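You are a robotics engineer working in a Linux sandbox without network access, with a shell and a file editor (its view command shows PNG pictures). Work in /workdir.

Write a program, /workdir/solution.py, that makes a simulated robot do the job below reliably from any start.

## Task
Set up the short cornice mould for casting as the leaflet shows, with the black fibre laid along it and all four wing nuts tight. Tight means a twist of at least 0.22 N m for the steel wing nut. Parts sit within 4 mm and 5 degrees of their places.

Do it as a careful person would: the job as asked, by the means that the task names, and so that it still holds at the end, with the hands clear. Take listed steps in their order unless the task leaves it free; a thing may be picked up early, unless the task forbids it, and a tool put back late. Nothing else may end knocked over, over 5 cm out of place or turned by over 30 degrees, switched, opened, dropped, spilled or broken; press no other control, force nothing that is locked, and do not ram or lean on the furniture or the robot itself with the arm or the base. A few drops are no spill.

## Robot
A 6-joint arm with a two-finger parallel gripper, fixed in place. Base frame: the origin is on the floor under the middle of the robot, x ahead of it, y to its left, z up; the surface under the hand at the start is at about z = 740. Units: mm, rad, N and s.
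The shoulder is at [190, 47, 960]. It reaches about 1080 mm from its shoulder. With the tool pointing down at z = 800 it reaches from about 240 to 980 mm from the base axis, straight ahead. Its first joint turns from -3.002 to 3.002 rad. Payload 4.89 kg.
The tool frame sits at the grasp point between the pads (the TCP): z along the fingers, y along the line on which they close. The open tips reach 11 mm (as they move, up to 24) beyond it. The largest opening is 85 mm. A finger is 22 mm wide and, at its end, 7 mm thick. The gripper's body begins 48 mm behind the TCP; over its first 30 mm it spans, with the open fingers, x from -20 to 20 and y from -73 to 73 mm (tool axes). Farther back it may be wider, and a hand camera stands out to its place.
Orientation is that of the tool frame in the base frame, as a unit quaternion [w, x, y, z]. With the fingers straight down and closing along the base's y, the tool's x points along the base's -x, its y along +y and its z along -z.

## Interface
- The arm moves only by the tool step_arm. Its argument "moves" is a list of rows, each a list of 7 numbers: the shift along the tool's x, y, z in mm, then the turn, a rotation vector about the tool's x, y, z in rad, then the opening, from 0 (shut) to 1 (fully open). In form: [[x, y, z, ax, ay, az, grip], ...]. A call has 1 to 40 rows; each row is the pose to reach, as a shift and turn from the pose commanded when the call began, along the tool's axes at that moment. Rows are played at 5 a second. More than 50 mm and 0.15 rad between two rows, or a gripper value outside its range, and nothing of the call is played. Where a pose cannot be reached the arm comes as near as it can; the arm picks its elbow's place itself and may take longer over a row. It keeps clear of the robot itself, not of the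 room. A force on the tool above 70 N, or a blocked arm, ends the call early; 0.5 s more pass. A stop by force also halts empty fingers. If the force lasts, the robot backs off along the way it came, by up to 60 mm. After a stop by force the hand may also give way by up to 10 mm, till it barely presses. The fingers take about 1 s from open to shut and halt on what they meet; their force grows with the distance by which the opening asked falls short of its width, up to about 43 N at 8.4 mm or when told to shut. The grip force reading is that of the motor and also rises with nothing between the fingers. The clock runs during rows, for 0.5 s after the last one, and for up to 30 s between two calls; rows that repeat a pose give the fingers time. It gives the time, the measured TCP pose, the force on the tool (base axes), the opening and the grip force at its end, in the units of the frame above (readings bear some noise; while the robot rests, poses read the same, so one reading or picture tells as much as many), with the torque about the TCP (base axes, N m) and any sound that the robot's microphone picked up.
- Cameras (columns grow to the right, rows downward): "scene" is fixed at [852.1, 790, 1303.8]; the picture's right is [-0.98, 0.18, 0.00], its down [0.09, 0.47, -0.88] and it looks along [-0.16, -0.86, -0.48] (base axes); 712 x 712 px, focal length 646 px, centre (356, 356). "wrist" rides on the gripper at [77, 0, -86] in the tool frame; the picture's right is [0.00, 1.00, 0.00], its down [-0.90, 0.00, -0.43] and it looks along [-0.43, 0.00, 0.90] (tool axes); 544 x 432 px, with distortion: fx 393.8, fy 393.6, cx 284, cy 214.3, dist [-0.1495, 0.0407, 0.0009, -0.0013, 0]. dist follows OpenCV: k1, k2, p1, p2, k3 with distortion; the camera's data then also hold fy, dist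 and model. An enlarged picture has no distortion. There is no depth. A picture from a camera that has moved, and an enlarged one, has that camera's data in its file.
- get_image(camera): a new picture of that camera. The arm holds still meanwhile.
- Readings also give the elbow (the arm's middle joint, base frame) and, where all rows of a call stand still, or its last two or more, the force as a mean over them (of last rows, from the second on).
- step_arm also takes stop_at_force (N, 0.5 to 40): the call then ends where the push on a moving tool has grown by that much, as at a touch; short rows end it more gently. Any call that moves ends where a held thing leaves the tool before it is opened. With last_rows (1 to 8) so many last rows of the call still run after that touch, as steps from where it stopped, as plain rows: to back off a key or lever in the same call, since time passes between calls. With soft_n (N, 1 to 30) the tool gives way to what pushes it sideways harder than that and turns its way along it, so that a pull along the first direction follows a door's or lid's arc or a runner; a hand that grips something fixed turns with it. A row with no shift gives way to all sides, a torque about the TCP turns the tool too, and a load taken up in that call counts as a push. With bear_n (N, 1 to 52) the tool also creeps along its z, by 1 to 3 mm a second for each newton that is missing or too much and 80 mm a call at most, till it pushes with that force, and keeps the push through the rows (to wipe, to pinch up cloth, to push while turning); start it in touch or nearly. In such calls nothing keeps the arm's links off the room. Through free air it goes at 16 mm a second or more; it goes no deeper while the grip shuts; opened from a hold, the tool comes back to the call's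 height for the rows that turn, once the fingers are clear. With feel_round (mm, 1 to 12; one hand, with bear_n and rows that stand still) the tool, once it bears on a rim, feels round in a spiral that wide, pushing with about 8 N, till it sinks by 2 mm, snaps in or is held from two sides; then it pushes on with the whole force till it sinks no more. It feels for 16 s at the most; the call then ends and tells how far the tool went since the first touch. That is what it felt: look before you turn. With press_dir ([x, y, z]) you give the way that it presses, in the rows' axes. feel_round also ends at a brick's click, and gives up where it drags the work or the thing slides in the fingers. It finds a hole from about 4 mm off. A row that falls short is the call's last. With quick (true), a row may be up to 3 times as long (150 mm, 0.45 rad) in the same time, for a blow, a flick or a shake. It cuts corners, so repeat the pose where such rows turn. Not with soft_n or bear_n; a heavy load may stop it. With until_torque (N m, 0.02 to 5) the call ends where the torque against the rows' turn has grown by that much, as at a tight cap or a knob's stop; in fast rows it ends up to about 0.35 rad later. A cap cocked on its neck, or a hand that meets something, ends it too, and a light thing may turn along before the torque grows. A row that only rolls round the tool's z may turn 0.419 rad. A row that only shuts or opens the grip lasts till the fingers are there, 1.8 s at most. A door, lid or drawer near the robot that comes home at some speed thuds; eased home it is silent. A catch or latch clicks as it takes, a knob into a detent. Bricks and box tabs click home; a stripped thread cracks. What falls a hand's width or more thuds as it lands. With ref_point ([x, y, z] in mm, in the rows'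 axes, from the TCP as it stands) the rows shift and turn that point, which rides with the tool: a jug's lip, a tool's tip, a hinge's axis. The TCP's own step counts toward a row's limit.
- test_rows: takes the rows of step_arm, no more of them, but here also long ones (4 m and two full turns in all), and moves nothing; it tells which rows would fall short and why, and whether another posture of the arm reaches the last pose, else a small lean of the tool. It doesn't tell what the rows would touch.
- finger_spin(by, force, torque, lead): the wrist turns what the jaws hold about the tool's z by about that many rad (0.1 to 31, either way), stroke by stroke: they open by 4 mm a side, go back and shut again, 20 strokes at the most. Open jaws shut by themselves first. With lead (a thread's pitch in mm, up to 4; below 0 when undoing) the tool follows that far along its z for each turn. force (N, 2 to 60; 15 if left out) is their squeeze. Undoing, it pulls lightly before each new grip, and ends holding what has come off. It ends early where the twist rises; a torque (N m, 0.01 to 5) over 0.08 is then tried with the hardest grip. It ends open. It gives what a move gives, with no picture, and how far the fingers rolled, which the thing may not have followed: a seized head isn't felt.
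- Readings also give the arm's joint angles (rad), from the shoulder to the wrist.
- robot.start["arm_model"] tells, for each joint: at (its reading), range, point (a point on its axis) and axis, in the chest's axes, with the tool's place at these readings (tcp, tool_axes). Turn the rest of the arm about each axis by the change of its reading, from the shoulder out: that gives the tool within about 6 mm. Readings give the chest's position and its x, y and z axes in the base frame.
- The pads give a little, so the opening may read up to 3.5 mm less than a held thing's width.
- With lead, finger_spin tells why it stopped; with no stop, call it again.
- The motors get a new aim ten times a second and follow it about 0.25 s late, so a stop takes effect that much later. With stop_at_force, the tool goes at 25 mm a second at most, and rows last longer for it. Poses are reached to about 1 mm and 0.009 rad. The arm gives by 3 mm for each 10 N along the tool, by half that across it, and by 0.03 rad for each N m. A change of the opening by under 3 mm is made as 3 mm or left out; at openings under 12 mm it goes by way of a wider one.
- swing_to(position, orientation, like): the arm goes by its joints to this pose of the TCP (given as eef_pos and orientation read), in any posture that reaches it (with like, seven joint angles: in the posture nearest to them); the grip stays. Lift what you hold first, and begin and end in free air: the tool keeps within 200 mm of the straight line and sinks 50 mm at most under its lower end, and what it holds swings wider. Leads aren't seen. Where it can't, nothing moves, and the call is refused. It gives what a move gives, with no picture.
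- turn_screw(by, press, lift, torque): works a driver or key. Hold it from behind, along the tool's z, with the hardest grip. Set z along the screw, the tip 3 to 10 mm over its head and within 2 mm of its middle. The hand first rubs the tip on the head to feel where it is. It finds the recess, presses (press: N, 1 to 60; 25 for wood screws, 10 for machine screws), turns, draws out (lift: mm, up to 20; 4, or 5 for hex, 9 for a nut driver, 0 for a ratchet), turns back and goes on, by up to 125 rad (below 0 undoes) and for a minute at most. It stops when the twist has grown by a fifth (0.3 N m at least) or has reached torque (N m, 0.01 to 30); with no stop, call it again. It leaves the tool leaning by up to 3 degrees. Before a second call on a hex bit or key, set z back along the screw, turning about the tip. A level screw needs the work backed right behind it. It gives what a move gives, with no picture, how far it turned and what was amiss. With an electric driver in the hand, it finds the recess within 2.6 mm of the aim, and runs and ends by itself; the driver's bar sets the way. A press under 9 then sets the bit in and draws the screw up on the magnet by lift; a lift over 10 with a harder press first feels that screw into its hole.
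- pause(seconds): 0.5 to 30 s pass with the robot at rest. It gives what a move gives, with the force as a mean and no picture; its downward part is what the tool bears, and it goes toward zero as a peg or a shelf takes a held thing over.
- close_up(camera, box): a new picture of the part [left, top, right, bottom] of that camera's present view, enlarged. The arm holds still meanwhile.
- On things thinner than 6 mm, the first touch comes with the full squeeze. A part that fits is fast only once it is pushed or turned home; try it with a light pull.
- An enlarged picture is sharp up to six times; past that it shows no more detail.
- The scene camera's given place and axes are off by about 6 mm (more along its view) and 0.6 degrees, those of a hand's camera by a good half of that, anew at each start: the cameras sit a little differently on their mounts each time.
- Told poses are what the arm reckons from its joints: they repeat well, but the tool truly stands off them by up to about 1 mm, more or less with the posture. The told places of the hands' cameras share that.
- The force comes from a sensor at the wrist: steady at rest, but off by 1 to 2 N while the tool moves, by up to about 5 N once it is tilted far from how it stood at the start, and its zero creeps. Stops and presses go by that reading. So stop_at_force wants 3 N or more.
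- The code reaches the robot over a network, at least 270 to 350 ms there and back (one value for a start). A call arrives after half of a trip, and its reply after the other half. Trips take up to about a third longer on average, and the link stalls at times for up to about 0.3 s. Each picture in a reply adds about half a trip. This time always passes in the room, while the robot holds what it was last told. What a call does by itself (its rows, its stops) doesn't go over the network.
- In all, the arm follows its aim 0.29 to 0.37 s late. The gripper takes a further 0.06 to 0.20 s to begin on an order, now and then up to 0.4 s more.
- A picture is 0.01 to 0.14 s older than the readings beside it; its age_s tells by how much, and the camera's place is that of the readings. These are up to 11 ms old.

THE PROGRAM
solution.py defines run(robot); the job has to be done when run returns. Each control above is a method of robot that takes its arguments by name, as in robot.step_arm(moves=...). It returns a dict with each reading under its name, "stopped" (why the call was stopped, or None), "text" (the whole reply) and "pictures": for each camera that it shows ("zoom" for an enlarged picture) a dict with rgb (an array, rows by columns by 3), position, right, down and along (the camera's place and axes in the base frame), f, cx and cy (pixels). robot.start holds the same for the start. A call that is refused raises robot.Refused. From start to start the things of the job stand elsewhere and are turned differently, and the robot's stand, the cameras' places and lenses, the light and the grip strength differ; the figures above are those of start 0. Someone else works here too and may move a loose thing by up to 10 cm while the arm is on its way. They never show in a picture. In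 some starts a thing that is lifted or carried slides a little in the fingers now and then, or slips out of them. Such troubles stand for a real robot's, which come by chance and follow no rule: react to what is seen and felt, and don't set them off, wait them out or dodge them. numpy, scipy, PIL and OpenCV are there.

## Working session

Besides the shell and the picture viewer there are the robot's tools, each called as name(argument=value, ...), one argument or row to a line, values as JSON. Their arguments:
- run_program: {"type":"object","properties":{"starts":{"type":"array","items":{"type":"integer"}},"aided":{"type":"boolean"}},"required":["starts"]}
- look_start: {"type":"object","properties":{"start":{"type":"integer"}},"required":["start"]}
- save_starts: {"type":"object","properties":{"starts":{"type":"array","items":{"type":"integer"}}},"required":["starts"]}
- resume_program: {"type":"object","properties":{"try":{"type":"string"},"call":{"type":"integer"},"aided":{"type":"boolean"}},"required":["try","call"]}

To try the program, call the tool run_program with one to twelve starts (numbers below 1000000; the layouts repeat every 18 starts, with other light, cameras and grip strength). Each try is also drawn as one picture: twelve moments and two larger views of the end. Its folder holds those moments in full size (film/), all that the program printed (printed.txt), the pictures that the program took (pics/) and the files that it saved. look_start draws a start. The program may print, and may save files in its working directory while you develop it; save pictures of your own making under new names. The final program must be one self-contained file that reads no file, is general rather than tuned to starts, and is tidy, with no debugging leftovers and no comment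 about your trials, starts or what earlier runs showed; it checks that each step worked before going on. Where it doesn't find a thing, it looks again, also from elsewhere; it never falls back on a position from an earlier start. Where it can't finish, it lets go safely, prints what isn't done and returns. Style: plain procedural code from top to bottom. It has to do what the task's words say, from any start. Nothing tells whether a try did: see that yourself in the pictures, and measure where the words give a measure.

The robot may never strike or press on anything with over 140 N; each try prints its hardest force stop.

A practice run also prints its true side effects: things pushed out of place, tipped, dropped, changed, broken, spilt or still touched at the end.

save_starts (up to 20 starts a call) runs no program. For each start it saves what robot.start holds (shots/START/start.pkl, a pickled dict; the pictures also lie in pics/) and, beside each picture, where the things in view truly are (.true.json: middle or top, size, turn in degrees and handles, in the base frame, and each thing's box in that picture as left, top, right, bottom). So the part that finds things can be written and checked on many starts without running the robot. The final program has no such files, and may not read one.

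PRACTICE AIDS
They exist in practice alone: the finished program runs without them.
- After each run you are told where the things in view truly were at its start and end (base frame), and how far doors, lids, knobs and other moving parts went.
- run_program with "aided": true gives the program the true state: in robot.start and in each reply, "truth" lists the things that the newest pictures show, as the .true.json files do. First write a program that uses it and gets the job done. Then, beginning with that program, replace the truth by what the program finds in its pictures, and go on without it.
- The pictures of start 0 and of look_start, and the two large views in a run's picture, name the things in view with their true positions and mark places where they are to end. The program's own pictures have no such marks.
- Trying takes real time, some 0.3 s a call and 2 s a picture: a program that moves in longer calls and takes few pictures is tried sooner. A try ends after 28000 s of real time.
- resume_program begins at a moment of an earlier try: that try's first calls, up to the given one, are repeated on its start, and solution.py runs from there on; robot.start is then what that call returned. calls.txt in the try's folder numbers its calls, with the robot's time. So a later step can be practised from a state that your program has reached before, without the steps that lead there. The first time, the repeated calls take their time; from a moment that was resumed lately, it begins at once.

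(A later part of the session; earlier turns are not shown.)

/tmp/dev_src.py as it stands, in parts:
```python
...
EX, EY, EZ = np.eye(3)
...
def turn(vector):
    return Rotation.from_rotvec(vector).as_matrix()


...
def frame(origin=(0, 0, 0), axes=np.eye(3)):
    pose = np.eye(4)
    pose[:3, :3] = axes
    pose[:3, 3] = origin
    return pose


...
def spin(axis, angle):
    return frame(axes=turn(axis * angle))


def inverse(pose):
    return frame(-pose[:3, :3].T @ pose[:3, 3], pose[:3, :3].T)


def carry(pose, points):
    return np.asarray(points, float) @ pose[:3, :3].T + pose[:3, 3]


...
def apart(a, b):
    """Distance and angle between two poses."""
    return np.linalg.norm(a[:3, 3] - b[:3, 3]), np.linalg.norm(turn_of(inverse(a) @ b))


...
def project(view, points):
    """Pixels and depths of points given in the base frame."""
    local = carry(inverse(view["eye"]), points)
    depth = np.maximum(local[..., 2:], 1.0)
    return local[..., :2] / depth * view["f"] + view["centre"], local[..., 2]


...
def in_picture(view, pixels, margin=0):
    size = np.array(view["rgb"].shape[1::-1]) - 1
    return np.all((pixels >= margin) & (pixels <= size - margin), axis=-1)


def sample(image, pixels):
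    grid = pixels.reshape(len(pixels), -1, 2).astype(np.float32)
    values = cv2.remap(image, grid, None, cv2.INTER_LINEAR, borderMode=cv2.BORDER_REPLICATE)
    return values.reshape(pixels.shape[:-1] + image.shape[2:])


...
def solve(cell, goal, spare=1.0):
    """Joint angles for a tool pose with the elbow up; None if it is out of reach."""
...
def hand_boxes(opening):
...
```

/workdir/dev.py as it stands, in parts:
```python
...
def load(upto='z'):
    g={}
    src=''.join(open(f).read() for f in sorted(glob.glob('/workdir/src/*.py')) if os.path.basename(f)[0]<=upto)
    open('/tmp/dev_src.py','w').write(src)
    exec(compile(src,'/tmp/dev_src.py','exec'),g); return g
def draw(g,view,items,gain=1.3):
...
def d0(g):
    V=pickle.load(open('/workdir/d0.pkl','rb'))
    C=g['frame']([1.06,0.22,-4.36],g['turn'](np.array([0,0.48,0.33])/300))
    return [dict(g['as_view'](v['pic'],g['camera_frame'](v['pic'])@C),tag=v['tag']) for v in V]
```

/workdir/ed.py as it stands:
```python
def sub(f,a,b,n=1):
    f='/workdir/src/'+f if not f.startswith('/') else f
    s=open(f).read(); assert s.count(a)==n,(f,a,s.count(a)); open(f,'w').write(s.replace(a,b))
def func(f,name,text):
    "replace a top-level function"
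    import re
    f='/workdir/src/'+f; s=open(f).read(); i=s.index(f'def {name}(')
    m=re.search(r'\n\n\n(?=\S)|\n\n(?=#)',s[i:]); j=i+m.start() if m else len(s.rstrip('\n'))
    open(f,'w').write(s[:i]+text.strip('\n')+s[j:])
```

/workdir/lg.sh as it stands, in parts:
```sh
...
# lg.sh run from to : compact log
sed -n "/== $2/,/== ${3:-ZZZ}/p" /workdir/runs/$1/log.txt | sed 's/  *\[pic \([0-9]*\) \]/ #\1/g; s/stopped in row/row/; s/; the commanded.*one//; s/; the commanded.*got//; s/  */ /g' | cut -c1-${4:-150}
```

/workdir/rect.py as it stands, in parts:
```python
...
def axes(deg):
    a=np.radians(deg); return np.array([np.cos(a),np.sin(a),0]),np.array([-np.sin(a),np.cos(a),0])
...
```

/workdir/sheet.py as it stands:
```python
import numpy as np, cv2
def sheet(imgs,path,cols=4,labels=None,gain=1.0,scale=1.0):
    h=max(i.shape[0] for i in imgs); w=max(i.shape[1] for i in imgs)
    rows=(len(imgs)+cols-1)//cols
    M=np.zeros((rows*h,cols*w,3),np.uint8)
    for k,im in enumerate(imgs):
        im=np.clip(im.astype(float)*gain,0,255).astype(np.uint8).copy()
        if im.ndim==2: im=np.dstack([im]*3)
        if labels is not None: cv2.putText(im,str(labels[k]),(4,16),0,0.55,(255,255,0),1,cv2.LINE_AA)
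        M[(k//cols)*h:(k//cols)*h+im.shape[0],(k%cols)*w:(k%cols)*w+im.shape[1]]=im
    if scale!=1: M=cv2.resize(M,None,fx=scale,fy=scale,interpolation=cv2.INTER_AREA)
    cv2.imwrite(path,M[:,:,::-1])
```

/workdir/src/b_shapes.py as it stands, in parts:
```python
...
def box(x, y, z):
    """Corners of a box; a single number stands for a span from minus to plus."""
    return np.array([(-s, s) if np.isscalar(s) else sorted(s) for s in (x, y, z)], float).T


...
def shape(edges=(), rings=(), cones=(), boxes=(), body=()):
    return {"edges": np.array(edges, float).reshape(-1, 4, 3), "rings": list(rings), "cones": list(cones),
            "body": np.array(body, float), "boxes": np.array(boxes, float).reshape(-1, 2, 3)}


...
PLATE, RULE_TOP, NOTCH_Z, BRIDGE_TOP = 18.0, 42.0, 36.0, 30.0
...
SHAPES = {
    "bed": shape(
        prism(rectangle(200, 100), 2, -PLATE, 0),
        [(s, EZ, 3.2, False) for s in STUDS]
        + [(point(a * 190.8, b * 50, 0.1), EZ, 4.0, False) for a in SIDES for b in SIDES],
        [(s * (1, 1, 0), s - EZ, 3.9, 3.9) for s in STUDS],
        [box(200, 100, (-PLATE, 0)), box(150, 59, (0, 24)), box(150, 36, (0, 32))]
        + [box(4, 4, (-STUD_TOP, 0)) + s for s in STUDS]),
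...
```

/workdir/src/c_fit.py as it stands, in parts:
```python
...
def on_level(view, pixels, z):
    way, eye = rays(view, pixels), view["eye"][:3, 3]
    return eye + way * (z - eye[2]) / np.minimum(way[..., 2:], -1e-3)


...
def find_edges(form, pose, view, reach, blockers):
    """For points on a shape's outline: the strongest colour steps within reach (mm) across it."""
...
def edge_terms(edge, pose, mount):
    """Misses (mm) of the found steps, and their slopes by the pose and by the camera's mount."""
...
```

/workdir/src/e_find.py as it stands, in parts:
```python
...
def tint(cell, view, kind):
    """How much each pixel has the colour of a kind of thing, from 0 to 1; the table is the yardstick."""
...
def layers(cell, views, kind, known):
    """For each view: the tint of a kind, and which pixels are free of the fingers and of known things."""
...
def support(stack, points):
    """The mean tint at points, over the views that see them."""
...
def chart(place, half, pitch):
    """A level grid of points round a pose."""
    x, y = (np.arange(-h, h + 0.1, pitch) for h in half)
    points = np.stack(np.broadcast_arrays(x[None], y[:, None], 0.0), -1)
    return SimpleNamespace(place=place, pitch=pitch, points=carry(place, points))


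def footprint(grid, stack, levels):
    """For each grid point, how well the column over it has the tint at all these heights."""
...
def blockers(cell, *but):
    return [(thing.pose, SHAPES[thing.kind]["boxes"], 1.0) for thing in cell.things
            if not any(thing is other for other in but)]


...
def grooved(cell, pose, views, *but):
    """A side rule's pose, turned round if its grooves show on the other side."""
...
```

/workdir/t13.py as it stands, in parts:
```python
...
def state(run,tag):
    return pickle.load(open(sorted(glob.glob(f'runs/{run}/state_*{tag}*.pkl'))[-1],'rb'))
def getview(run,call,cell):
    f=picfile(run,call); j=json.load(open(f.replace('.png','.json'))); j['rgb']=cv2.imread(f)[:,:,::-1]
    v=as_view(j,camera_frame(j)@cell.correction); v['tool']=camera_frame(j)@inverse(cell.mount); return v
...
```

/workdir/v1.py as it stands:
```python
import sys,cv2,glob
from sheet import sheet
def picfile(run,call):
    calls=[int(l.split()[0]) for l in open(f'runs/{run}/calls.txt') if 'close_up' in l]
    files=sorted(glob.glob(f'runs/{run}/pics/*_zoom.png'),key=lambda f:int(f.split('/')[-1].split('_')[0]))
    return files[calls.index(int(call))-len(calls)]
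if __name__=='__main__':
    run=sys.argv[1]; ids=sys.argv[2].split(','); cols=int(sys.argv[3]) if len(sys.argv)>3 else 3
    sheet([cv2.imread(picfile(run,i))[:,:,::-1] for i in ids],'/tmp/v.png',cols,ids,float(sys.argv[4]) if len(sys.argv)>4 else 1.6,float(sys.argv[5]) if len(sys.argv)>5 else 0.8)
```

```bash
cd /workdir && sed -n 195,300p runs/029_start4/log.txt | sed 's/  *\[pic \([0-9]*\) \]/ #\1/g; s/stopped in row/row/; s/; the commanded.*one//; s/; the commanded.*got//; s/  */ /g' | cut -c1-150
```

```text
 wings 3.3 j6 -0.33 tips 10.7 [-0.2 -0.9 0.2] [-0.1 -0. -0. ]
 stroke 3.14 z 1.5 twist 0.04 [-0.4 -3.9 -0.5] False
 wings 3.3 j6 -0.35 tips 10.3 [-0.5 -2.2 0.1] [ 0. -0.1 -0. ]
 stroke 3.14 z 0.8 twist 0.05 [ 2.2 -3.6 0.3] False
 wings 3.3 j6 -0.35 tips 9.7 [-0.3 -1.7 -0.1] [-0.1 0. -0. ]
 stroke 3.15 z 0.2 twist 0.06 [ 3.6 -2.3 0. ] False
 wings 3.3 j6 -0.34 tips 10.5 [ 0.1 -1.1 0.3] [-0.1 0.1 0. ]
 stroke 1.5 z 0.0 twist -0.27 [-0.6 -0.5 0.7] True
 wings 3.6 j6 -1.97 tips 10.1 [ 0.2 -0.8 0.3] [-0.1 -0.1 0.2]
 tighten 0.3 -1.82 4.0
 tighten 0.38 -1.74 5.0
 tighten 0.33 -1.71 5.3
 tighten 0.4 -1.66 5.6
 tighten 0.37 -1.63 5.9
 tighten 0.39 -1.61 6.3
 tighten 0.42 -1.58 6.9
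 tighten 0.42 -1.55 7.3
 tighten -0.01 -1.5 4.0
 tighten 0.06 -1.38 4.3
 tighten 0.06 -1.26 5.0
 tighten 0.06 -1.14 5.3
 tighten 0.08 -1.02 5.0
 tighten 0.05 -0.9 4.3
 STOPPED 432 row 1: the held thing left the tool
 tighten -0.16 -0.81 0.0
 stroke 1.17 z 0.0 twist -0.16 [-1.3 -1.6 0.7] True
 wings 23.1 j6 -0.86 tips 10.9 [-0.1 -1.3 0.6] [ 0.1 -0.1 0.8]
 STOPPED 437 row 2: the held thing left the tool
 STOPPED 438 row 1: the held thing left the tool
 wings 22.4 j6 -0.85 tips 11.3 [-0.3 -0.2 0.1] [ 0. -0.1 0.8]
 wings 20.8 j6 -0.87 tips 10.9 [-0.5 -0.6 -0.4] [ 0.1 -0.1 0.8]
 wings 20.1 j6 -0.87 tips 11.6 [-0.5 -0.6 0. ] [ 0.1 -0. 0.7]
 #449 see nut 0.41 [-0.6 -0.9 -1.2] [ 0. -0. -147.1]
FAILED near left wing nut
== near_right_wing_nut call 449 t=884 cpu=28
 pick nut cost 10.0 at [163.5 176.2 -11.5] open 61 lean 0.0 G [ 0. 18.7 10. ] [ 0. -1. -0.]
 #451 presence []
 #452 refit nut 0.95 [-0.2 0.4 0.2] [ 0. 22.8 0.1]
 down True [0.8 1. 0.8] [ 0.4 -0.2 0.8]
 shut 40.9 [ 0.4 -0.2 0.9]
 #458 in hand nut 0.92 [ 0.1 1.6 -0.9] [11. 2.3 -0.3] w 40.9
 in hand nut 0.92 [ 0.1 0.5 -0.2] [14.7 2.5 -0.2] w 40.9
 depth error -2.3276045663838403
 #461 in hand nut 0.93 [ 0.1 0.5 -0.2] [18.3 2.5 -0.3] w 40.9
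 #463 in hand nut 0.86 [-0.1 -0.6 0.2] [-31.1 8. -3.3] w 40.9
 set down [0.1 0.5 0. ] [ 0.4 -0.4 -0.3] None
 pick nut cost 1.5 at [480. 110. -11.3] open 61 lean 0.0 G [ 0. 16.2 14.5] [ 0. -1. -0.]
 #469 presence []
 #470 refit nut 0.64 [-2.7 -0. 0. ] [-0.2 -7.7 0.1]
 down True [-0.4 0.2 0. ] [-1.3 -0.1 0.2]
 shut 23.8 [-0.5 -1.1 9.1]
 retire None
 look again nut
 #479 #481 #483 found nut 0.59 0.77 [497.2 105.7 -11.5] up [-0. 1. -0.]
 #485 #487 #489 #491 #493 #495 #497 #499 #501 #503 found nut 0.55 0.7 [-502.1 369.3 -11.6] up [0. 1. 0.]
 #505 #507 #509 #511 #513 #515 #517 #519 #521 #523 found nut 0.55 0.72 [-503.4 370.8 -11.6] up [-0. 1. 0.]
 #525 #527 #529 #531 #533 #535 #537 #539 #541 #543 found nut 0.55 0.68 [-503.5 370.9 -11.5] up [-0. 1. 0.]
 #545 #547 #549 #551 #553 #555 #557 #559 #561 #563 found nut 0.54 0.73 [-504. 371.9 -11.5] up [-0. 1. 0.]
 #565 #567 #569 #571 #573 #575 #577 #579 #581 #583 found nut 0.55 0.69 [-503.4 371.3 -11.4] up [-0. 1. 0.]
 #585 #587 #589 #591 #593 #595 #597 #599 #601 #603 found nut 0.55 0.67 [-503.3 371.2 -11.2] up [-0. 1. 0.]
FAILED near right wing nut
== left_end_stop call 603 t=1158 cpu=39
 pick stop cost 1.9 at [-280.3 -133.6 -17.8] open 32 lean 0.0 G [ 0. 0. 53.5] [ 0. 0. -1.]
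 #605 presence []
 #606 refit stop 0.97 [ 0. -0.1 -0.5] [-0.2 -0. 0.6]
 down True [-0.5 0.1 -0.8] [-0.7 -0.1 -0.6]
 shut 11.9 [-0.8 -0.2 -0.3]
 #613 in hand stop 0.97 [ 0.4 0. -0.3] [-0.5 -3.1 -1.4] w 11.9
 #615 in hand stop 1.0 [-0.3 -0. 0.4] [1.4 2.6 1.5] w 11.9
 #617 in hand stop 1.0 [-0. 0. -0.1] [0.7 0.5 0.3] w 11.9
 under rule 1.0 [ 0. -0.1 0. ]
 under rule 1.0 [-0. -0.2 0. ]
 aligned [-0. 0.4 49.8] [0.8 2.4 1.6]
 lower 4.0 [-0.9 0.2 3.9] [-0.6 -0.1 0.1] [ 0. -0.1 0. ] False
 #624 #626 inspect left end stop 0.99 [ 0.3 -0.4 -0.3] [-0.1 0. 0.2]
== right_end_stop call 626 t=1199 cpu=39
 pick stop cost 2.4 at [-214.9 12.1 -17.9] open 24 lean 0.0 G [ 0. 0. 53.5] [ 0. 0. -1.]
 #628 presence []
 #629 refit stop 0.97 [ 0.2 0.3 -0.5] [ 0. -0.1 5.1]
 down True [-0.1 -0.5 0.2] [-0.8 -0.2 -0.4]
 shut 11.9 [-0.8 -0.2 -0.3]
 #635 in hand stop 1.0 [0.4 0. 0.1] [-0.1 -2.6 -1.4] w 11.9
 #637 in hand stop 0.95 [-0.2 0. 0.2] [0. 2.5 2.2] w 11.9
 #639 in hand stop 0.93 [ 0. -0.1 0. ] [ 2.8 -0.5 -4.6] w 11.9
 under rule 1.0 [-0.1 -0.5 -0. ]
 under rule 1.0 [ 0. 0.2 -0.1]
 aligned [ 0.2 -0.1 49.2] [ 0.5 -3.7 -3.9]
 lower 6.0 [ 0.1 -0.1 6.5] [-0.4 -0.2 0.4] [ 0. -0.1 0. ] False
 #644 #646 inspect right end stop 0.99 [ 0.8 0.9 -0.4] [-0. 0. -0.2]
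== left_fibre_wad call 646 t=1233 cpu=40
 pick wad cost 1.1 at [-428.5 -47.7 -17.1] open 60.0 lean 0.0 G [-9. 0. 25.1] [ 0. 0. -1.]
 #648 presence []
 #649 refit wad 0.95 [-0.2 0.3 0.3] [-0.1 -0.3 10.3]
 down True [ 0.3 0.5 -0.3] [-0.9 -0.8 0. ]
 STOPPED 655 row 3: the held thing left the tool
 shut 34.3 [-1. -0.6 0.4]
 #656 in hand wad 0.93 [-0.1 -0. 0. ] [ 0.3 -2.4 2.7] w 34.3
 in hand wad 0.93 [-0.1 -0. -0. ] [ 0.2 -1.9 2.6] w 34.3
 depth error -0.13078781044171706
 #659 in hand wad 0.87 [-0.1 0. -0.4] [ -0.3 8.5 -20. ] w 34.3
 #661 in hand wad 0.85 [-0. 0. 0.] [ 0. -0.1 1.4] w 34.3
 #663 in hand wad 0.88 [-0. -0. -0.1] [ 0. 4.2 -4.5] w 34.3
 aligned [ 0.2 -0. 6.6] [-4.2 1. -2. ]
 lower -1.5 [0.3 0.2 1.7] [-0.7 -0.3 1. ] [ 0. -0.1 0. ] True
 #667 #669 inspect left fibre wad 0.95 [ 0.5 -0. 2. ] [ 0.4 -1.4 1.6]
== middle_fibre_wad call 669 t=1269 cpu=40
```

```bash
cd /workdir && sed -n 160,172p runs/029_start2/log.txt | sed 's/  *\[pic \([0-9]*\) \]/ #\1/g; s/stopped in row/row/; s/; the commanded.*one//; s/; the commanded.*got//; s/  */ /g' | cut -c1-150; sed -n 325,333p runs/029_start2/calls.txt | cut -c1-200; echo; sed -n 1050,1058p runs/029_start4/calls.txt | cut -c1-200
```

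```text
 shut 40.8 [0.2 0.1 0.1]
 #329 in hand nut 0.98 [-0.2 1.8 1.1] [-9.8 -4.3 -2.4] w 40.8
 in hand nut 0.98 [-0.2 0.5 -0.1] [-10.8 -4.4 -2.4] w 40.8
 depth error -2.3242250305293624
 STOPPED 331 row 4: the held thing left the tool
 LOST nut 21.6 row 4: the held thing left the tool [ 409.7 -175.7 74.1]
 look again nut
 #333 #335 #337 found nut 0.74 0.71 [ 350.2 -162.1 -11.3] up [ 0. 1. -0.]
 pick nut cost 2.4 at [ 350.2 -162.1 -11.3] open 50 lean 0.0 G [ 0. 16.2 14.5] [ 0. -1. -0.]
 #339 presence []
 #340 refit nut 0.67 [ 0.7 -0.1 -0.8] [ 0.2 -41.9 -0.2]
 down True [ 0.2 0.2 -0.4] [ 0.5 -0.1 -0.1]
 shut 40.8 [ 0.3 0.1 -0.1]
325 624.8 s step_arm
326 626.3 s step_arm
327 628.0 s step_arm
328 630.2 s step_arm
329 630.6 s close_up
330 632.7 s step_arm
331 634.6 s step_arm
332 636.6 s step_arm
333 637.0 s close_up

1050 1900.6 s step_arm
1051 1902.6 s step_arm
1052 1904.9 s step_arm
1053 1906.7 s step_arm
1054 1908.5 s step_arm
1055 1908.8 s close_up
1056 1910.9 s step_arm
1057 1914.0 s step_arm
1058 1914.3 s close_up
```

```bash
cd /workdir
python3 - <<'E'
from dev import *
g=load('k'); V=d0(g)
sheet([V[i]['rgb'] for i in range(0,64,4)],'/tmp/v.png',4,[str(i) for i in range(0,64,4)],1.3,0.7)
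E
```

```text
(no output)
```

View /tmp/v.png

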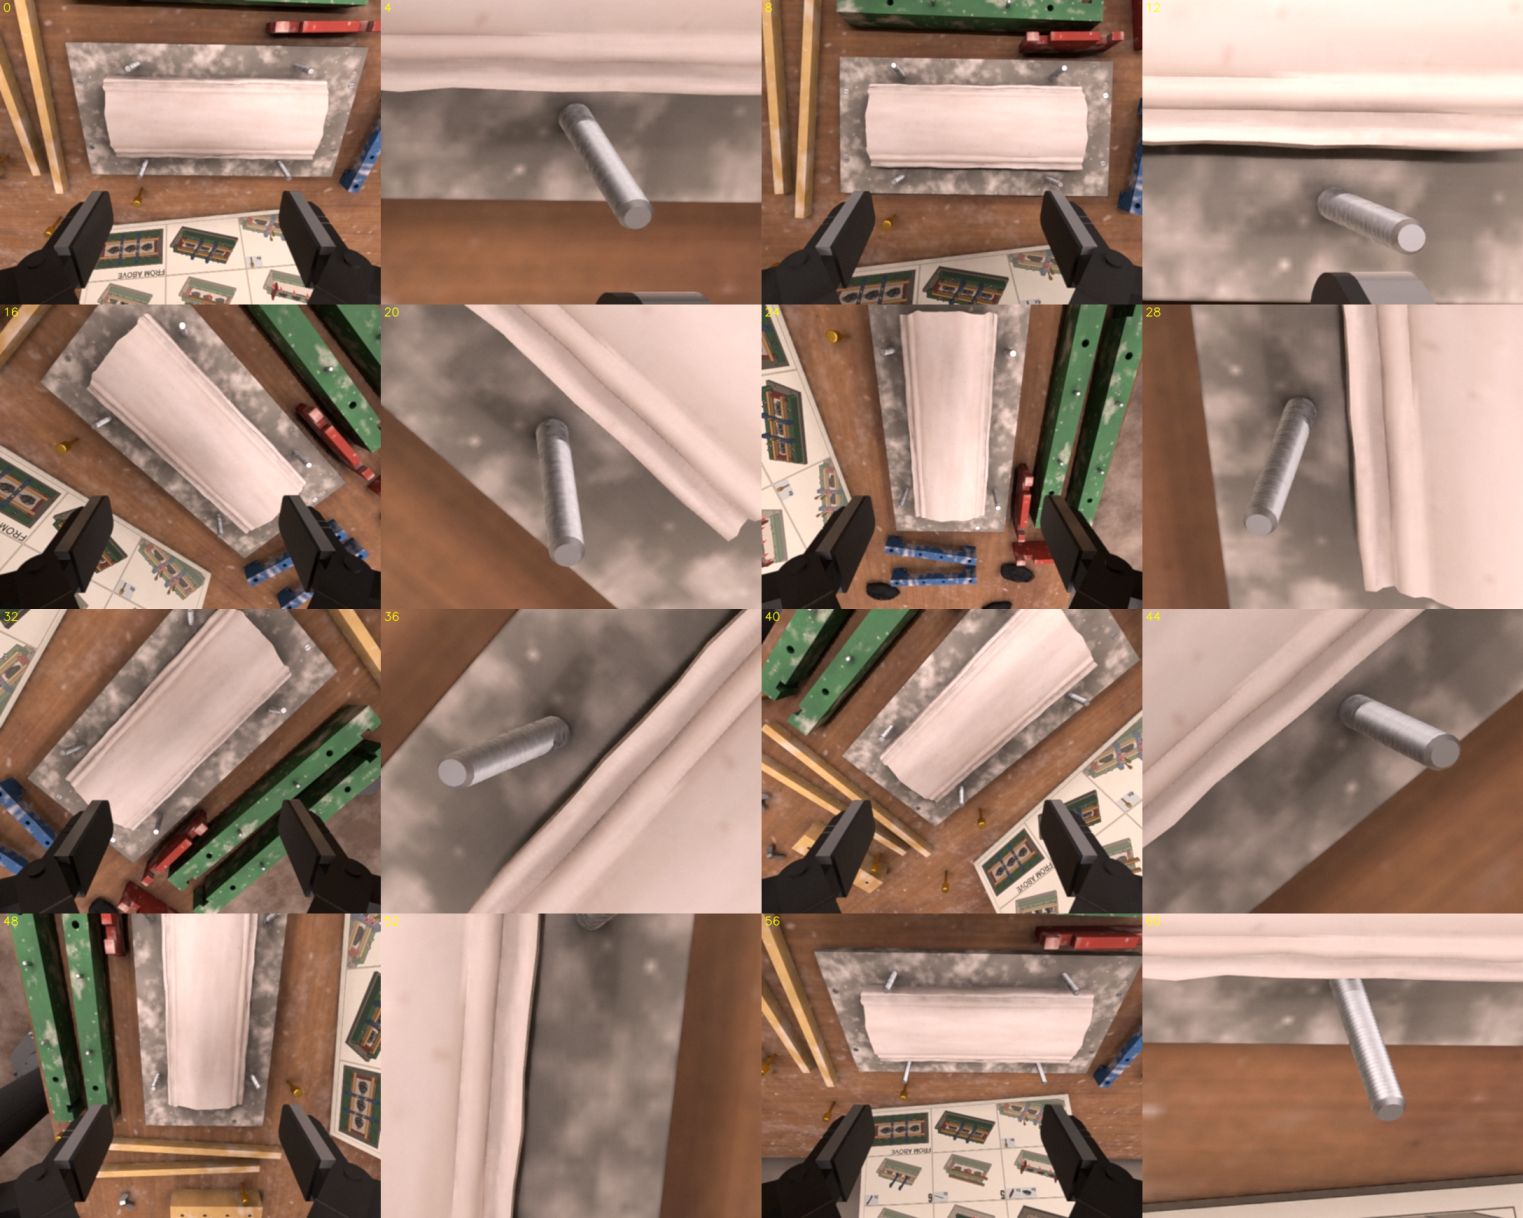

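```bash
cd /workdir && cat > t16.py <<'E'
from dev import *
g=load('k'); globals().update({k:v for k,v in g.items() if not k.startswith('__')})
V=d0(g)
bed=frame((735.66,-169.44,758),turn(EZ*np.radians(45.1)))
ims=[];lab=[]
for i,v in enumerate(V[:64]):
    e=carry(inverse(bed),v['eye'][:3,3])
    for sx in (-1,1):
        y,z=np.meshgrid(np.arange(-70,70,0.25),np.arange(45,-5,-0.25))
        P=carry(bed,np.dstack([np.full(y.shape,sx*150.),y,z]))
        u,d=project(v,P)
        if in_picture(v,u).all() and sx*e[0]<60:
            im=np.clip(sample(v['rgb'],u)*1.1,0,255).astype(np.uint8)
            for zz in (0,10,20,30): im[int((45-zz)*4),::5]=(0,255,255)
            for yy in range(-60,61,10): im[::5,int((yy+70)*4)]=(0,255,255)
            ims.append(im); lab.append(f'{i} {sx} {e.round()}')
print(len(ims))
sheet(ims[:12],'/tmp/v.png',3,lab[:12],1,0.9)
E
python3 t16.py
```

```text
20
```

View /tmp/v.png

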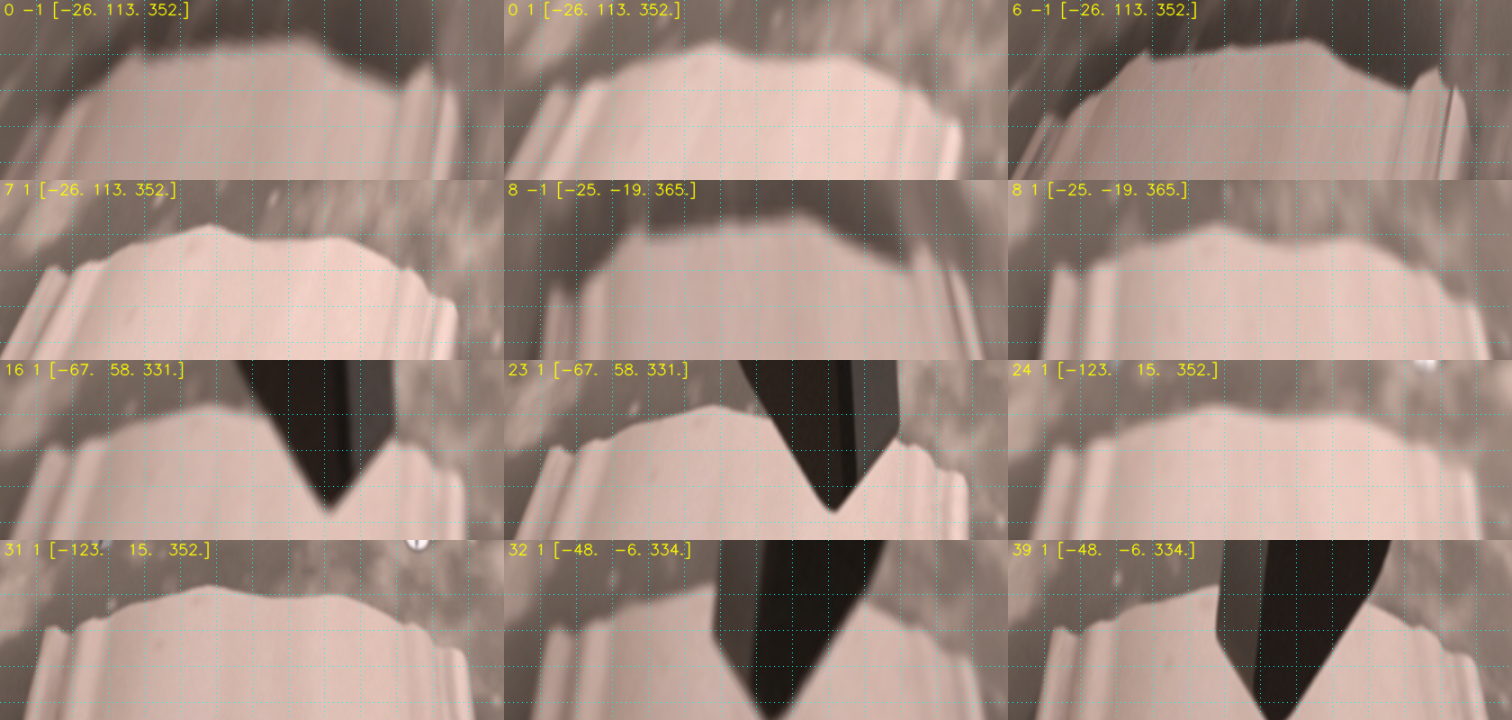

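```bash
cd /workdir && for k in rule nut stop wad lath bridge pin; do echo -n "$k refit: "; grep -h -o "refit $k [0-9.]*" runs/029_start*/log.txt | awk '{print $3}' | sort -n | tr '\n' ' '; echo; done; grep -h -o "inspect [a-z ]* [0-9.]* " runs/029_start*/log.txt | awk '{print $(NF-1),$NF}' | sort | awk '{a[$1]=a[$1]" "$2} END{for(k in a)print k,a[k]}'; grep -h -o "see nut [0-9.]*" runs/029_start*/log.txt | awk '{print $3}' | sort -n | tr '\n' ' '; cat t9.py; cat t10.py
```

```text
rule refit: 0.91 0.93 0.93 0.94 0.95 0.96 0.98 0.99 0.99 0.99 0.99 1.0 
nut refit: 0.62 0.64 0.67 0.68 0.7 0.7 0.72 0.76 0.83 0.84 0.85 0.91 0.92 0.92 0.93 0.94 0.94 0.94 0.94 0.95 0.95 0.95 0.95 0.95 0.95 0.95 0.95 0.95 0.96 0.96 0.96 0.96 0.96 0.96 0.96 0.96 0.96 0.96 0.96 0.97 0.97 0.97 0.97 0.97 0.97 0.97 0.97 0.98 0.98 0.98 0.98 0.99 0.99 0.99 0.99 0.99 0.99 
stop refit: 0.9 0.96 0.96 0.97 0.97 0.97 0.98 0.98 0.98 0.99 0.99 0.99 1.0 
wad refit: 0.74 0.79 0.82 0.84 0.85 0.85 0.87 0.87 0.88 0.88 0.88 0.89 0.89 0.9 0.9 0.9 0.91 0.91 0.91 0.91 0.92 0.92 0.92 0.92 0.92 0.92 0.92 0.92 0.93 0.93 0.93 0.93 0.94 0.94 0.94 0.94 0.94 0.94 0.95 0.95 0.95 0.96 0.96 0.99 
lath refit: 1.0 1.0 1.0 1.0 1.0 1.0 1.0 1.0 1.0 1.0 1.0 1.0 
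bridge refit: 0.45 0.59 0.93 0.93 0.96 0.96 0.96 0.97 0.97 0.98 0.98 1.0 1.0 1.0 1.0 
pin refit: 0.89 0.91 0.92 0.92 0.93 0.93 0.93 0.93 0.93 0.93 0.94 0.95 0.95 0.96 0.96 0.96 0.96 0.97 0.98 0.98 0.99 0.99 
pin  0.78 0.81 0.84 0.84 0.84 0.86 0.86 0.87 0.89 0.9 0.9 0.9 0.92 0.92 0.93 0.94 0.95 0.95 0.97 0.97 0.98 0.98
lath  1.0 1.0 1.0 1.0 1.0 1.0 1.0 1.0 1.0 1.0 1.0 1.0
bridge  0.95 0.97 0.97 0.98 0.98 0.99 0.99 0.99 0.99 1.0 1.0
rule  0.89 0.9 0.91 0.92 0.92 0.92 0.92 0.93 0.93 0.95 0.95 0.95
wad  0.01 0.92 0.92 0.92 0.93 0.94 0.94 0.95 0.95 0.96 0.96 0.96 0.96 0.96 0.97 0.97 0.97 0.98 0.98 0.98
stop  0.99 0.99 0.99 0.99 0.99 1.0 1.0 1.0 1.0 1.0 1.0 1.0
0.41 0.78 0.82 0.89 0.89 0.9 0.9 0.91 0.91 0.92 0.92 0.92 0.92 0.93 0.94 0.94 0.94 0.96 from dev import *
g=load(); globals().update(g)
np.set_printoptions(suppress=True,precision=1,linewidth=200)
Ls=[int(a) for a in sys.argv[1:]] or range(18)
for L in Ls:
    D=data(g,L); bed=D['bed']; t0=time.time()
    cell=SimpleNamespace(things=[SimpleNamespace(kind='bed',pose=bed)]); cell.bed=cell.things[0]; cell.table=bed[2,3]-18
    V=D['survey']+D['leaf']
    cell.wood=wood_colour(bed,D['survey'])
    p,s=find_leaflet(cell,V); cell.things.append(SimpleNamespace(kind='leaflet',pose=p))
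    out=[f'L{L} leaf {(inverse(bed)@p)[:2,3]} {np.degrees(heading((inverse(bed)@p)[:3,0])):.0f} {s:.2f}']
    grid=chart(bed@shift(0,40,-PLATE),(680,360),2)
    T=true_poses(g,truth(L))
    for kind,n in COUNTS.items():
        o=kind
        for i in range(n+1):
            score,share,p=find(cell,kind,V,grid)
            if i==n: o+=f' | x {score:.2f}/{share:.2f}'; break
            cell.things.append(SimpleNamespace(kind=kind,pose=p))
            c=carry(p,corners(SHAPES[kind]['boxes']).reshape(-1,3)); c=carry(p,(SHAPES[kind]['boxes'].min((0,1))+SHAPES[kind]['boxes'].max((0,1)))/2)
            e=[(np.linalg.norm(c-t['centre']),np.degrees(wrap(heading(p[:3,0])-heading(q[:3,0]),2*np.pi if k in('rule','wad') else np.pi)),t) for k,q,t in T if k==kind]
            d,a,t=min(e,key=lambda x:x[0]) if e else (0,0,None)
            o+=f' | {score:.2f}/{share:.2f}'+(f' {d:.1f}' if kind not in('rack',) and (kind!='nut' or d<20) else '')+(f' {a:.0f}°' if kind not in('pin','nut','rack') and abs(a)>1.5 else '')+(f' tilt{np.degrees(np.arccos(min(1,p[2,2]))):.0f}' if kind=='pin' and p[2,2]<.995 else '')
        out.append(o)
    print(f'{time.time()-t0:.0f}s','\n   '.join(out),flush=True)
    pickle.dump([(t.kind,t.pose) for t in cell.things],open(f'data/things{L}.pkl','wb'))
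from dev import *
g=load(); globals().update(g)
np.set_printoptions(suppress=True,precision=1,linewidth=200)
def mkcell(L):
    D=pickle.load(open(f'data/{L}.pkl','rb'))
    st=dict(D['start'],pictures={'wrist':D['lens']})
    cell=connect(SimpleNamespace(start=st))
    cell.things=[SimpleNamespace(kind=k,pose=p,fixed=False,misses=[]) for k,p in pickle.load(open(f'data/things{L}.pkl','rb'))]
    cell.bed=cell.things[0]; cell.table=cell.bed.pose[2,3]-18
    return cell
if __name__=='__main__':
  for L in [int(a) for a in sys.argv[1:]] or range(18):
    cell=mkcell(L); t0=time.time(); out=[]
    for pl in mould():
        goals=stands(cell) if pl.kind=='nut' else variants(pl.kind,seat(cell,pl))
        C=[t for t in cell.things if t.kind==pl.kind and not t.fixed]
        P=[p for p in (plan_pick(cell,t,goals) for t in C) if p]; tag=''
        if not P: P=[p for p in (plan_pick(cell,t) for t in C) if p]; tag='FETCH '
        if P:
            p=min(P,key=lambda p:p.cost); t=p.thing
            tool=closing_pose(cell,t,p.grasp); tilt=np.degrees(np.arccos(min(1,-tool[2,2])))
            if tag:
                t1=time.time(); S=free_spots(cell,t); b=best_goal(cell,t.kind,p.grasp.pose,p.grasp.width,S,surroundings(cell,t)); tag+=f'{len(S)} {b and (inverse(cell.bed.pose)@b[1])[:2,3]} '
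            if tag or tilt>25 or p.opening-p.grasp.width<9 or p.cost>4.5 or p.grasp.lean: out.append(f"{tag}{pl.kind}:c{p.cost:.1f} t{tilt:.0f} l{np.degrees(p.grasp.lean):.0f} w{p.grasp.width:.0f}+{p.opening-p.grasp.width:.0f} x{p.grasp.pose[0,3]:.0f}")
        else:
            t=C[0]; out.append(f"**{pl.kind} NONE at {(inverse(cell.bed.pose)@t.pose)[:2,3]} r={np.linalg.norm(t.pose[:2,3]-[60,0]):.0f}**")
        t.fixed=True; t.pose=seat(cell,pl); pl.thing=t
    print(L,f'{time.time()-t0:.0f}s',' | '.join(out),flush=True)
```

```bash
cd /workdir && cp -r src src_029 && python3 - <<'E'
from ed import *
sub('b_shapes.py','[box(200, 100, (-PLATE, 0)), box(150, 59, (0, 24)), box(150, 36, (0, 32))]',
 '[box(200, 100, (-PLATE, 0))] + [box(150, y, (0, z)) for y, z in ((59, 17), (48, 22), (36, 27), (22, 31.5))]')
func('c_fit.py','fit','''
def fit(form, pose, views, give, reaches=(4, 2, 1), blockers=(), mount_give=None, axes=None):
    """Fit a shape's edges to pictures.

    give is how far the pose may be off: three shifts and three turns, along its own axes or along those given.
    Returns the pose, the share of the outline that was found, and a correction of the
    camera's mount (where mount_give allows one).
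    """
    give = np.maximum(np.r_[give, np.zeros(6) if mount_give is None else mount_give], 1e-4)
    basis = np.eye(12)
    if axes is not None:
        basis[:3, :3] = basis[3:6, 3:6] = axes.T @ pose[:3, :3]
    stiffness = basis.T @ np.diag(give ** -2) @ basis
    total, mount, share = np.zeros(12), np.eye(4), 0.0
    for reach in reaches:
        edges = [find_edges(form, pose, dict(view, eye=view["eye"] @ mount), reach, list(blockers))
                 for view in views]
        edges = [dict(edge, view=view) for edge, view in zip(edges, views) if edge]
        if not edges:
            return pose, 0.0, mount
        strength = np.vstack([edge["strength"] for edge in edges])
        pixel = 1 / np.concatenate([edge["scale"] for edge in edges])[:, None]
        for spread in reach * np.array([0.6, 0.5, 0.4, 0.3, 0.25, 0.2, 0.2]):
            misses, rows = (np.vstack(part) for part in zip(*[edge_terms(e, pose, mount) for e in edges]))
            weight = strength * np.exp(-0.5 * misses ** 2 / (spread ** 2 + (0.6 * pixel) ** 2))
            weight = weight / (weight.sum(1, keepdims=True) + 0.3) / (0.5 ** 2 + pixel ** 2)
            normal = rows.T @ (rows * weight.sum(1, keepdims=True)) + stiffness
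            step = np.linalg.solve(normal, rows.T @ np.sum(weight * misses, 1) - stiffness @ total)
            total += step
            pose = pose @ frame(step[:3], turn(step[3:6]))
            mount = mount @ frame(step[6:9], turn(step[9:]))
        share = np.mean(((abs(misses) < 0.35 + pixel) & (strength > 0.25)).any(1))
    return pose, share, mount
''')
sub('c_fit.py','np.zeros(6) if mount_give is None else mount_give], 1e-4)','np.zeros(6) if mount_give is None else mount_give], 1e-5)')
open('src/e_find.py','a').write('''

# ---------------------------------------------------------------- things that lie anyhow

RANDOM = np.random.default_rng(1)
GIRTH = {"rack": 70, "rule": 62, "lath": 32, "bridge": 42, "stop": 56, "wad": 56, "pin": 20, "nut": 26}


def skin(kind):
    """Points just under a thing's surface, along its edges."""
    form = SHAPES[kind]
    points = [0.92 * spot + 0.08 * form["body"].mean(0) for spot in form["body"]]
    for a, b, one, other in form["edges"]:
        count = int(np.linalg.norm(b - a) / 25) + 1
        points += [a + (k + 0.5) / count * (b - a) - 0.8 * (one + other) for k in range(count)]
    for a, b, ra, rb in form["cones"] if kind != "rule" else ():
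        points += [a + share * (b - a) + (ra + share * (rb - ra) - 0.8) * (turn(EZ * k) @ EX)
                   for share in (0.08, 0.5, 0.92) for k in np.arange(8) * np.pi / 4]
    return np.array(points)


def blobs(cell, views, kind, known):
    """As layers, but without tinted areas that are too wide for the kind."""
    stack = layers(cell, views, kind, known)
    for view, layer in stack:
        size = int(GIRTH[kind] * view["f"] * -view["eye"][2, 2] / (view["eye"][2, 3] - cell.table)) | 1
        area = cv2.blur(np.ascontiguousarray(layer[..., 0]), (3, 3))
        layer[..., 0] -= cv2.dilate(cv2.morphologyEx(area, cv2.MORPH_OPEN, np.ones((size, size))), np.ones((7, 7)))
    return stack


def coverage(cell, stack, points, poses):
    """For each pose: the mean tint on a thing's points, less a penalty where they lie under the table."""
    spots = points @ poses[..., :3, :3].swapaxes(-1, -2) + poses[..., None, :3, 3]
    scores = support(stack, spots.reshape(-1, *points.shape)).mean(-1).reshape(spots.shape[:-2])
    return scores - np.maximum(0, cell.table - spots[..., 2].min(-1)) / 40


def climb(cell, stack, points, poses, strides):
    """Let each pose climb, by random steps, to where the thing's points have the most tint."""
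    centre = frame(points.mean(0))
    spread = points.var(0)
    levers = np.sqrt(spread.sum() - spread)
    for stride in strides:
        steps = np.tile(np.eye(4), (40, 1, 1))
        change = RANDOM.normal(size=(39, 6)) * stride * (RANDOM.random((39, 6)) < 0.5)
        steps[1:, :3, :3], steps[1:, :3, 3] = turn(np.clip(change[:, 3:] / levers, -0.7, 0.7)), change[:, :3]
        trials = poses[:, None] @ (centre @ steps @ inverse(centre))
        scores = coverage(cell, stack, points, trials)
        poses = trials[np.arange(len(poses)), scores.argmax(1)]
    order = np.argsort(-scores.max(1))
    return poses[order], scores.max(1)[order]


def suspects(cell, kind, stack, grid):
    """Rough poses, with their scores, at which a thing may lie; the likeliest first."""
    points, levels = skin(kind), np.arange(6, 110, 8)
    volume = np.array([cv2.blur(footprint(grid, stack, (level,)), (3, 3)) for level in levels])
    weights = np.clip(volume, 0.01, 1).astype(float).ravel() ** 6
    level, row, column = np.unravel_index(RANDOM.choice(len(weights), 4000, p=weights / weights.sum()), volume.shape)
    poses = np.tile(np.eye(4), (len(level), 1, 1))
    poses[:, :3, :3] = Rotation.from_quat(RANDOM.normal(size=(len(level), 4))).as_matrix()
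    poses[:, :3, 3] = grid.points[row, column] + np.outer(levels[level], EZ) - poses[:, :3, :3] @ points.mean(0)
    poses = poses[np.argsort(-coverage(cell, stack, points[::2], poses))[:24]]
    length = np.ptp(points, axis=0).max()
    found = []
    for pose, score in zip(*climb(cell, stack, points[::2], poses, np.geomspace(length / 10, 1, 14))):
        if all(np.linalg.norm(carry(pose, points.mean(0)) - carry(other, points.mean(0))) > length for other, _ in found):
            found.append((pose, score))
    return found[:3]


def recognise(cell, thing, guess, stack, views):
    """Try a thing in all ways round at a rough pose; returns the pose that the pictures bear out best, and how well."""
    points, form = skin(thing.kind), SHAPES[thing.kind]
    centre = frame(points.mean(0))
    ways = {"pin": [spin(EX, 0), spin(EX, np.pi)], "wad": [spin(EZ, 0), spin(EZ, np.pi)]}.get(thing.kind, [np.eye(4)])
    ways = [way @ spin(EX, roll) for way in ways for roll in np.arange(12) * np.pi / 6]
    poses = np.array([guess @ centre @ way @ inverse(centre) for way in ways])
    poses, _ = climb(cell, stack, points, poses, np.geomspace(5, 0.7, 12))
    options, tried = [], []
    for pose in poses:
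        if len(tried) < 8 and all(apart(pose, other)[1] > 0.2 for other in tried):
            tried.append(pose)
            pose, share, _ = fit(form, pose, views, (4, 4, 4, 0.2, 0.2, 0.2), (5, 3, 2, 1), blockers(cell, thing))
            options.append((share + 0.5 * coverage(cell, stack, points, pose[None])[0], share, pose))
    print('    recognise', thing.kind, [(round(float(o[0]), 2), round(float(o[1]), 2)) for o in options])  #dbg
    _, share, pose = max(options, key=lambda option: option[0])
    return grooved(cell, pose, views, thing) if thing.kind == "rule" else pose, share
''')
E
cat > t17.py <<'E'
from t13 import *
import glob
cases=[('029_start3','near_right_wing','nut',(487,489,491)),('029_start7','near_right_wing','nut',(467,469,471)),('029_start3','near_right_wing','nut',(472,474,476)),('029_start2','far_right_wing','nut',(333,335,337)),('029_start4','near_right_wing','nut',(479,481,483)),('029_start4','bridge','bridge',(1058,1060,1062))]
ims=[]
for run,tag,kind,calls in cases:
    fs=[f for f in sorted(glob.glob(f'runs/{run}/state_*.pkl')) if int(os.path.basename(f).split('_')[1])<calls[0]]
    cell,places,n=pickle.load(open(fs[-1],'rb'))
    try: V=[getview(run,c,cell) for c in calls]
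    except Exception as e: print(run,calls,e); continue
    for v in V: v['blockers']=[(v['tool'],hand_boxes(85)[5:],1.5)]
    spot=np.mean([on_level(v,[v['centre']+(0,0.14*v['f'])],cell.table)[0] for v in V],0)
    loose=[t for t in cell.things if t.kind==kind and not t.placed]
    thing=min(loose,key=lambda t:np.linalg.norm(t.pose[:3,3]-spot)); cell.things=[t for t in cell.things if t is not thing]
    t0=time.time()
    known=[(t.pose,SHAPES[t.kind]['boxes'],1.5) for t in cell.things if kind=='nut' or t.kind in(kind,'leaflet')]
    stack=blobs(cell,V,kind,known)
    S=suspects(cell,kind,stack,chart(frame(spot),(200,200),2.5)); t1=time.time()
    print(run,kind,[((inverse(cell.bed.pose)@p)[:3,3].round(),round(float(s),2)) for p,s in S])
    pose,share=recognise(cell,thing,S[0][0],stack,V)
    print('  ->',share,(inverse(cell.bed.pose)@pose)[:3,3],'up',pose[2,:3],f'{t1-t0:.1f} {time.time()-t1:.1f}s')
    for v in V:
        u=project(v,carry(pose,skin(kind).mean(0)))[0].astype(int); r=40 if kind=='nut' else 130
        im=cv2.copyMakeBorder(v['rgb'],r,r,r,r,0)[u[1]:u[1]+2*r,u[0]:u[0]+2*r]; k=240/2/r
        w=dict(v,rgb=cv2.resize(im,(240,240),interpolation=cv2.INTER_CUBIC),f=v['f']*k,centre=(v['centre']-u+r+0.5)*k-0.5)
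        ims.append(draw(g,w,[(kind,pose)],1.6))
sheet(ims,'/tmp/v.png',6)
E
python3 t17.py
```

```text
029_start3 nut [(array([536.,  45.,  -7.]), 0.45), (array([651., 116.,  75.]), 0.39)]
    recognise nut [(0.67, 0.55), (0.71, 0.56), (0.52, 0.39), (0.66, 0.52), (0.65, 0.53), (0.65, 0.51)]
  -> 0.55893536121673 [534.5   42.37  -1.9 ] up [-0.89  0.33  0.31] 0.2 0.5s
029_start7 nut [(array([507., 112., -14.]), 0.56)]
    recognise nut [(0.79, 0.6), (0.74, 0.53), (1.05, 0.86), (0.78, 0.61)]
  -> 0.8622754491017964 [496.74 114.96  -5.83] up [ 0.01  0.87 -0.49] 0.2 0.3s
029_start3 (472, 474, 476) 472 is not in list
029_start2 nut [(array([ 352., -165.,   -2.]), 0.92)]
    recognise nut [(1.28, 0.87), (1.0, 0.63), (0.99, 0.6)]
  -> 0.8682634730538922 [ 350.91 -162.42   -5.24] up [-0.    0.86 -0.52] 0.2 0.3s
029_start4 nut [(array([503., 103., -17.]), 0.68)]
    recognise nut [(1.11, 0.83), (0.81, 0.54), (0.91, 0.62), (0.59, 0.42)]
  -> 0.8348082595870207 [498.37 106.11  -6.11] up [-0.01  0.86 -0.51] 0.2 0.3s
029_start4 bridge [(array([-247.,   28.,   -5.]), 0.88)]
    recognise bridge [(1.11, 0.7), (0.72, 0.39), (0.7, 0.39), (0.58, 0.37), (0.88, 0.58)]
  -> 0.7006802721088435 [-246.56   27.62   -7.71] up [-0. -1. -0.] 0.1 0.4s
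```

View /tmp/v.png

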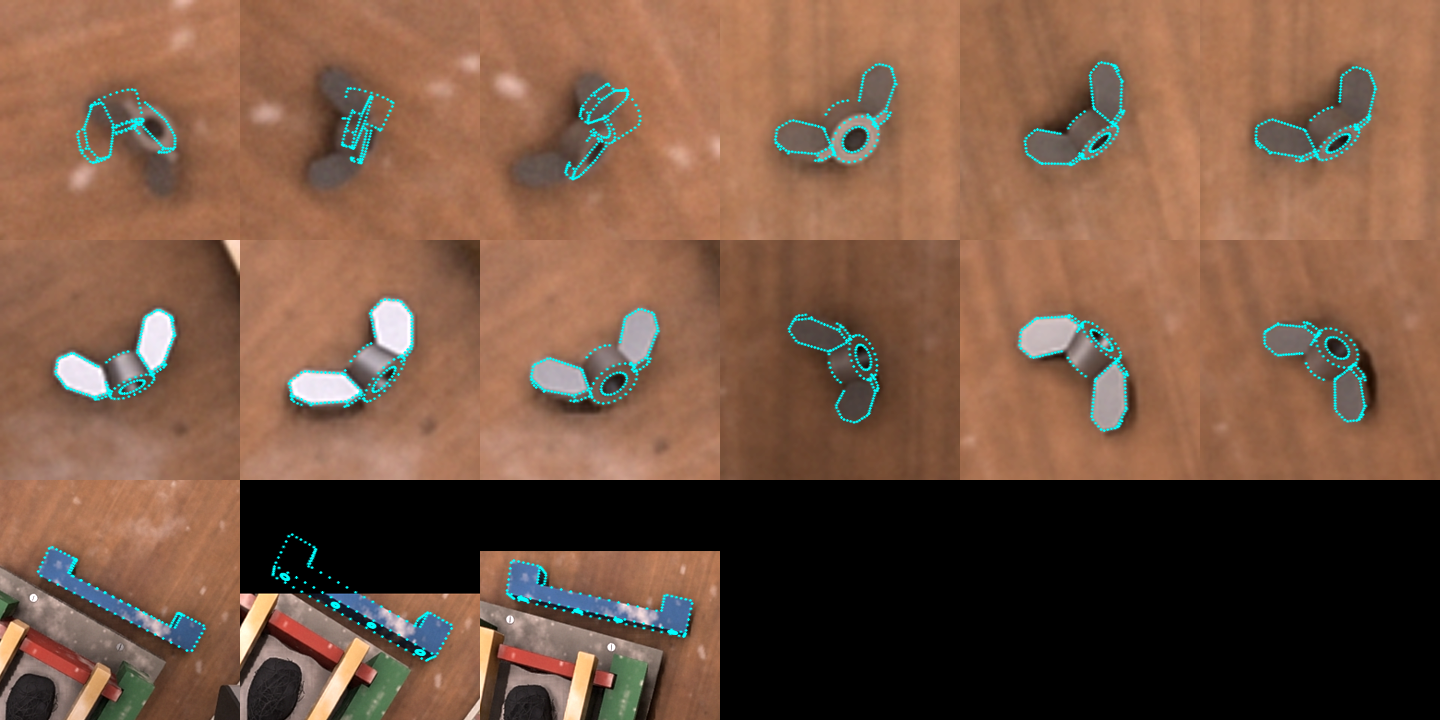

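```bash
cd /workdir && cat > t18.py <<'E'
from t13 import *
ims=[]
def t2(cell,view):
    logs = np.log(view["soft"] + 4) - cell.wood
    light = logs[..., 1]; red, blue = logs[..., 0] - light, logs[..., 2] - light
    t=(-0.27*red+0.29*blue)/(0.27**2+0.29**2); p=(0.29*red+0.27*blue)/np.hypot(.27,.29)
    return t,p
for run,calls,spot in (('029_start3',(487,489,491),(536,45,-12)),('029_start7',(467,),(497,115,-12)),('029_start4',(479,483),(498,106,-12))):
    cell,places,n=state(run,'near_right_wing')
    for c in calls:
        v=getview(run,c,cell); u=project(v,carry(cell.bed.pose,spot))[0].astype(int); r=50
        t,p=t2(cell,v); cut=lambda a:cv2.resize(a[max(0,u[1]-r):u[1]+r,max(0,u[0]-r):u[0]+r],(240,240),interpolation=cv2.INTER_NEAREST)
        gr=lambda a:np.dstack([np.clip(cut(a)*255,0,255).astype(np.uint8)]*3)
        ims+=[cut(v['rgb']),gr(tint(cell,v,'nut')),gr(t/1.2),gr(0.5+2*p)]
    print(cell.wood)
ims=[ims[4*i+k] for k in range(4) for i in range(6)]
sheet(ims,'/tmp/v.png',6)
E
python3 t18.py
```

```text
[4.71 4.35 4.07]
[4.86 4.52 4.25]
[4.6  4.24 3.97]
```

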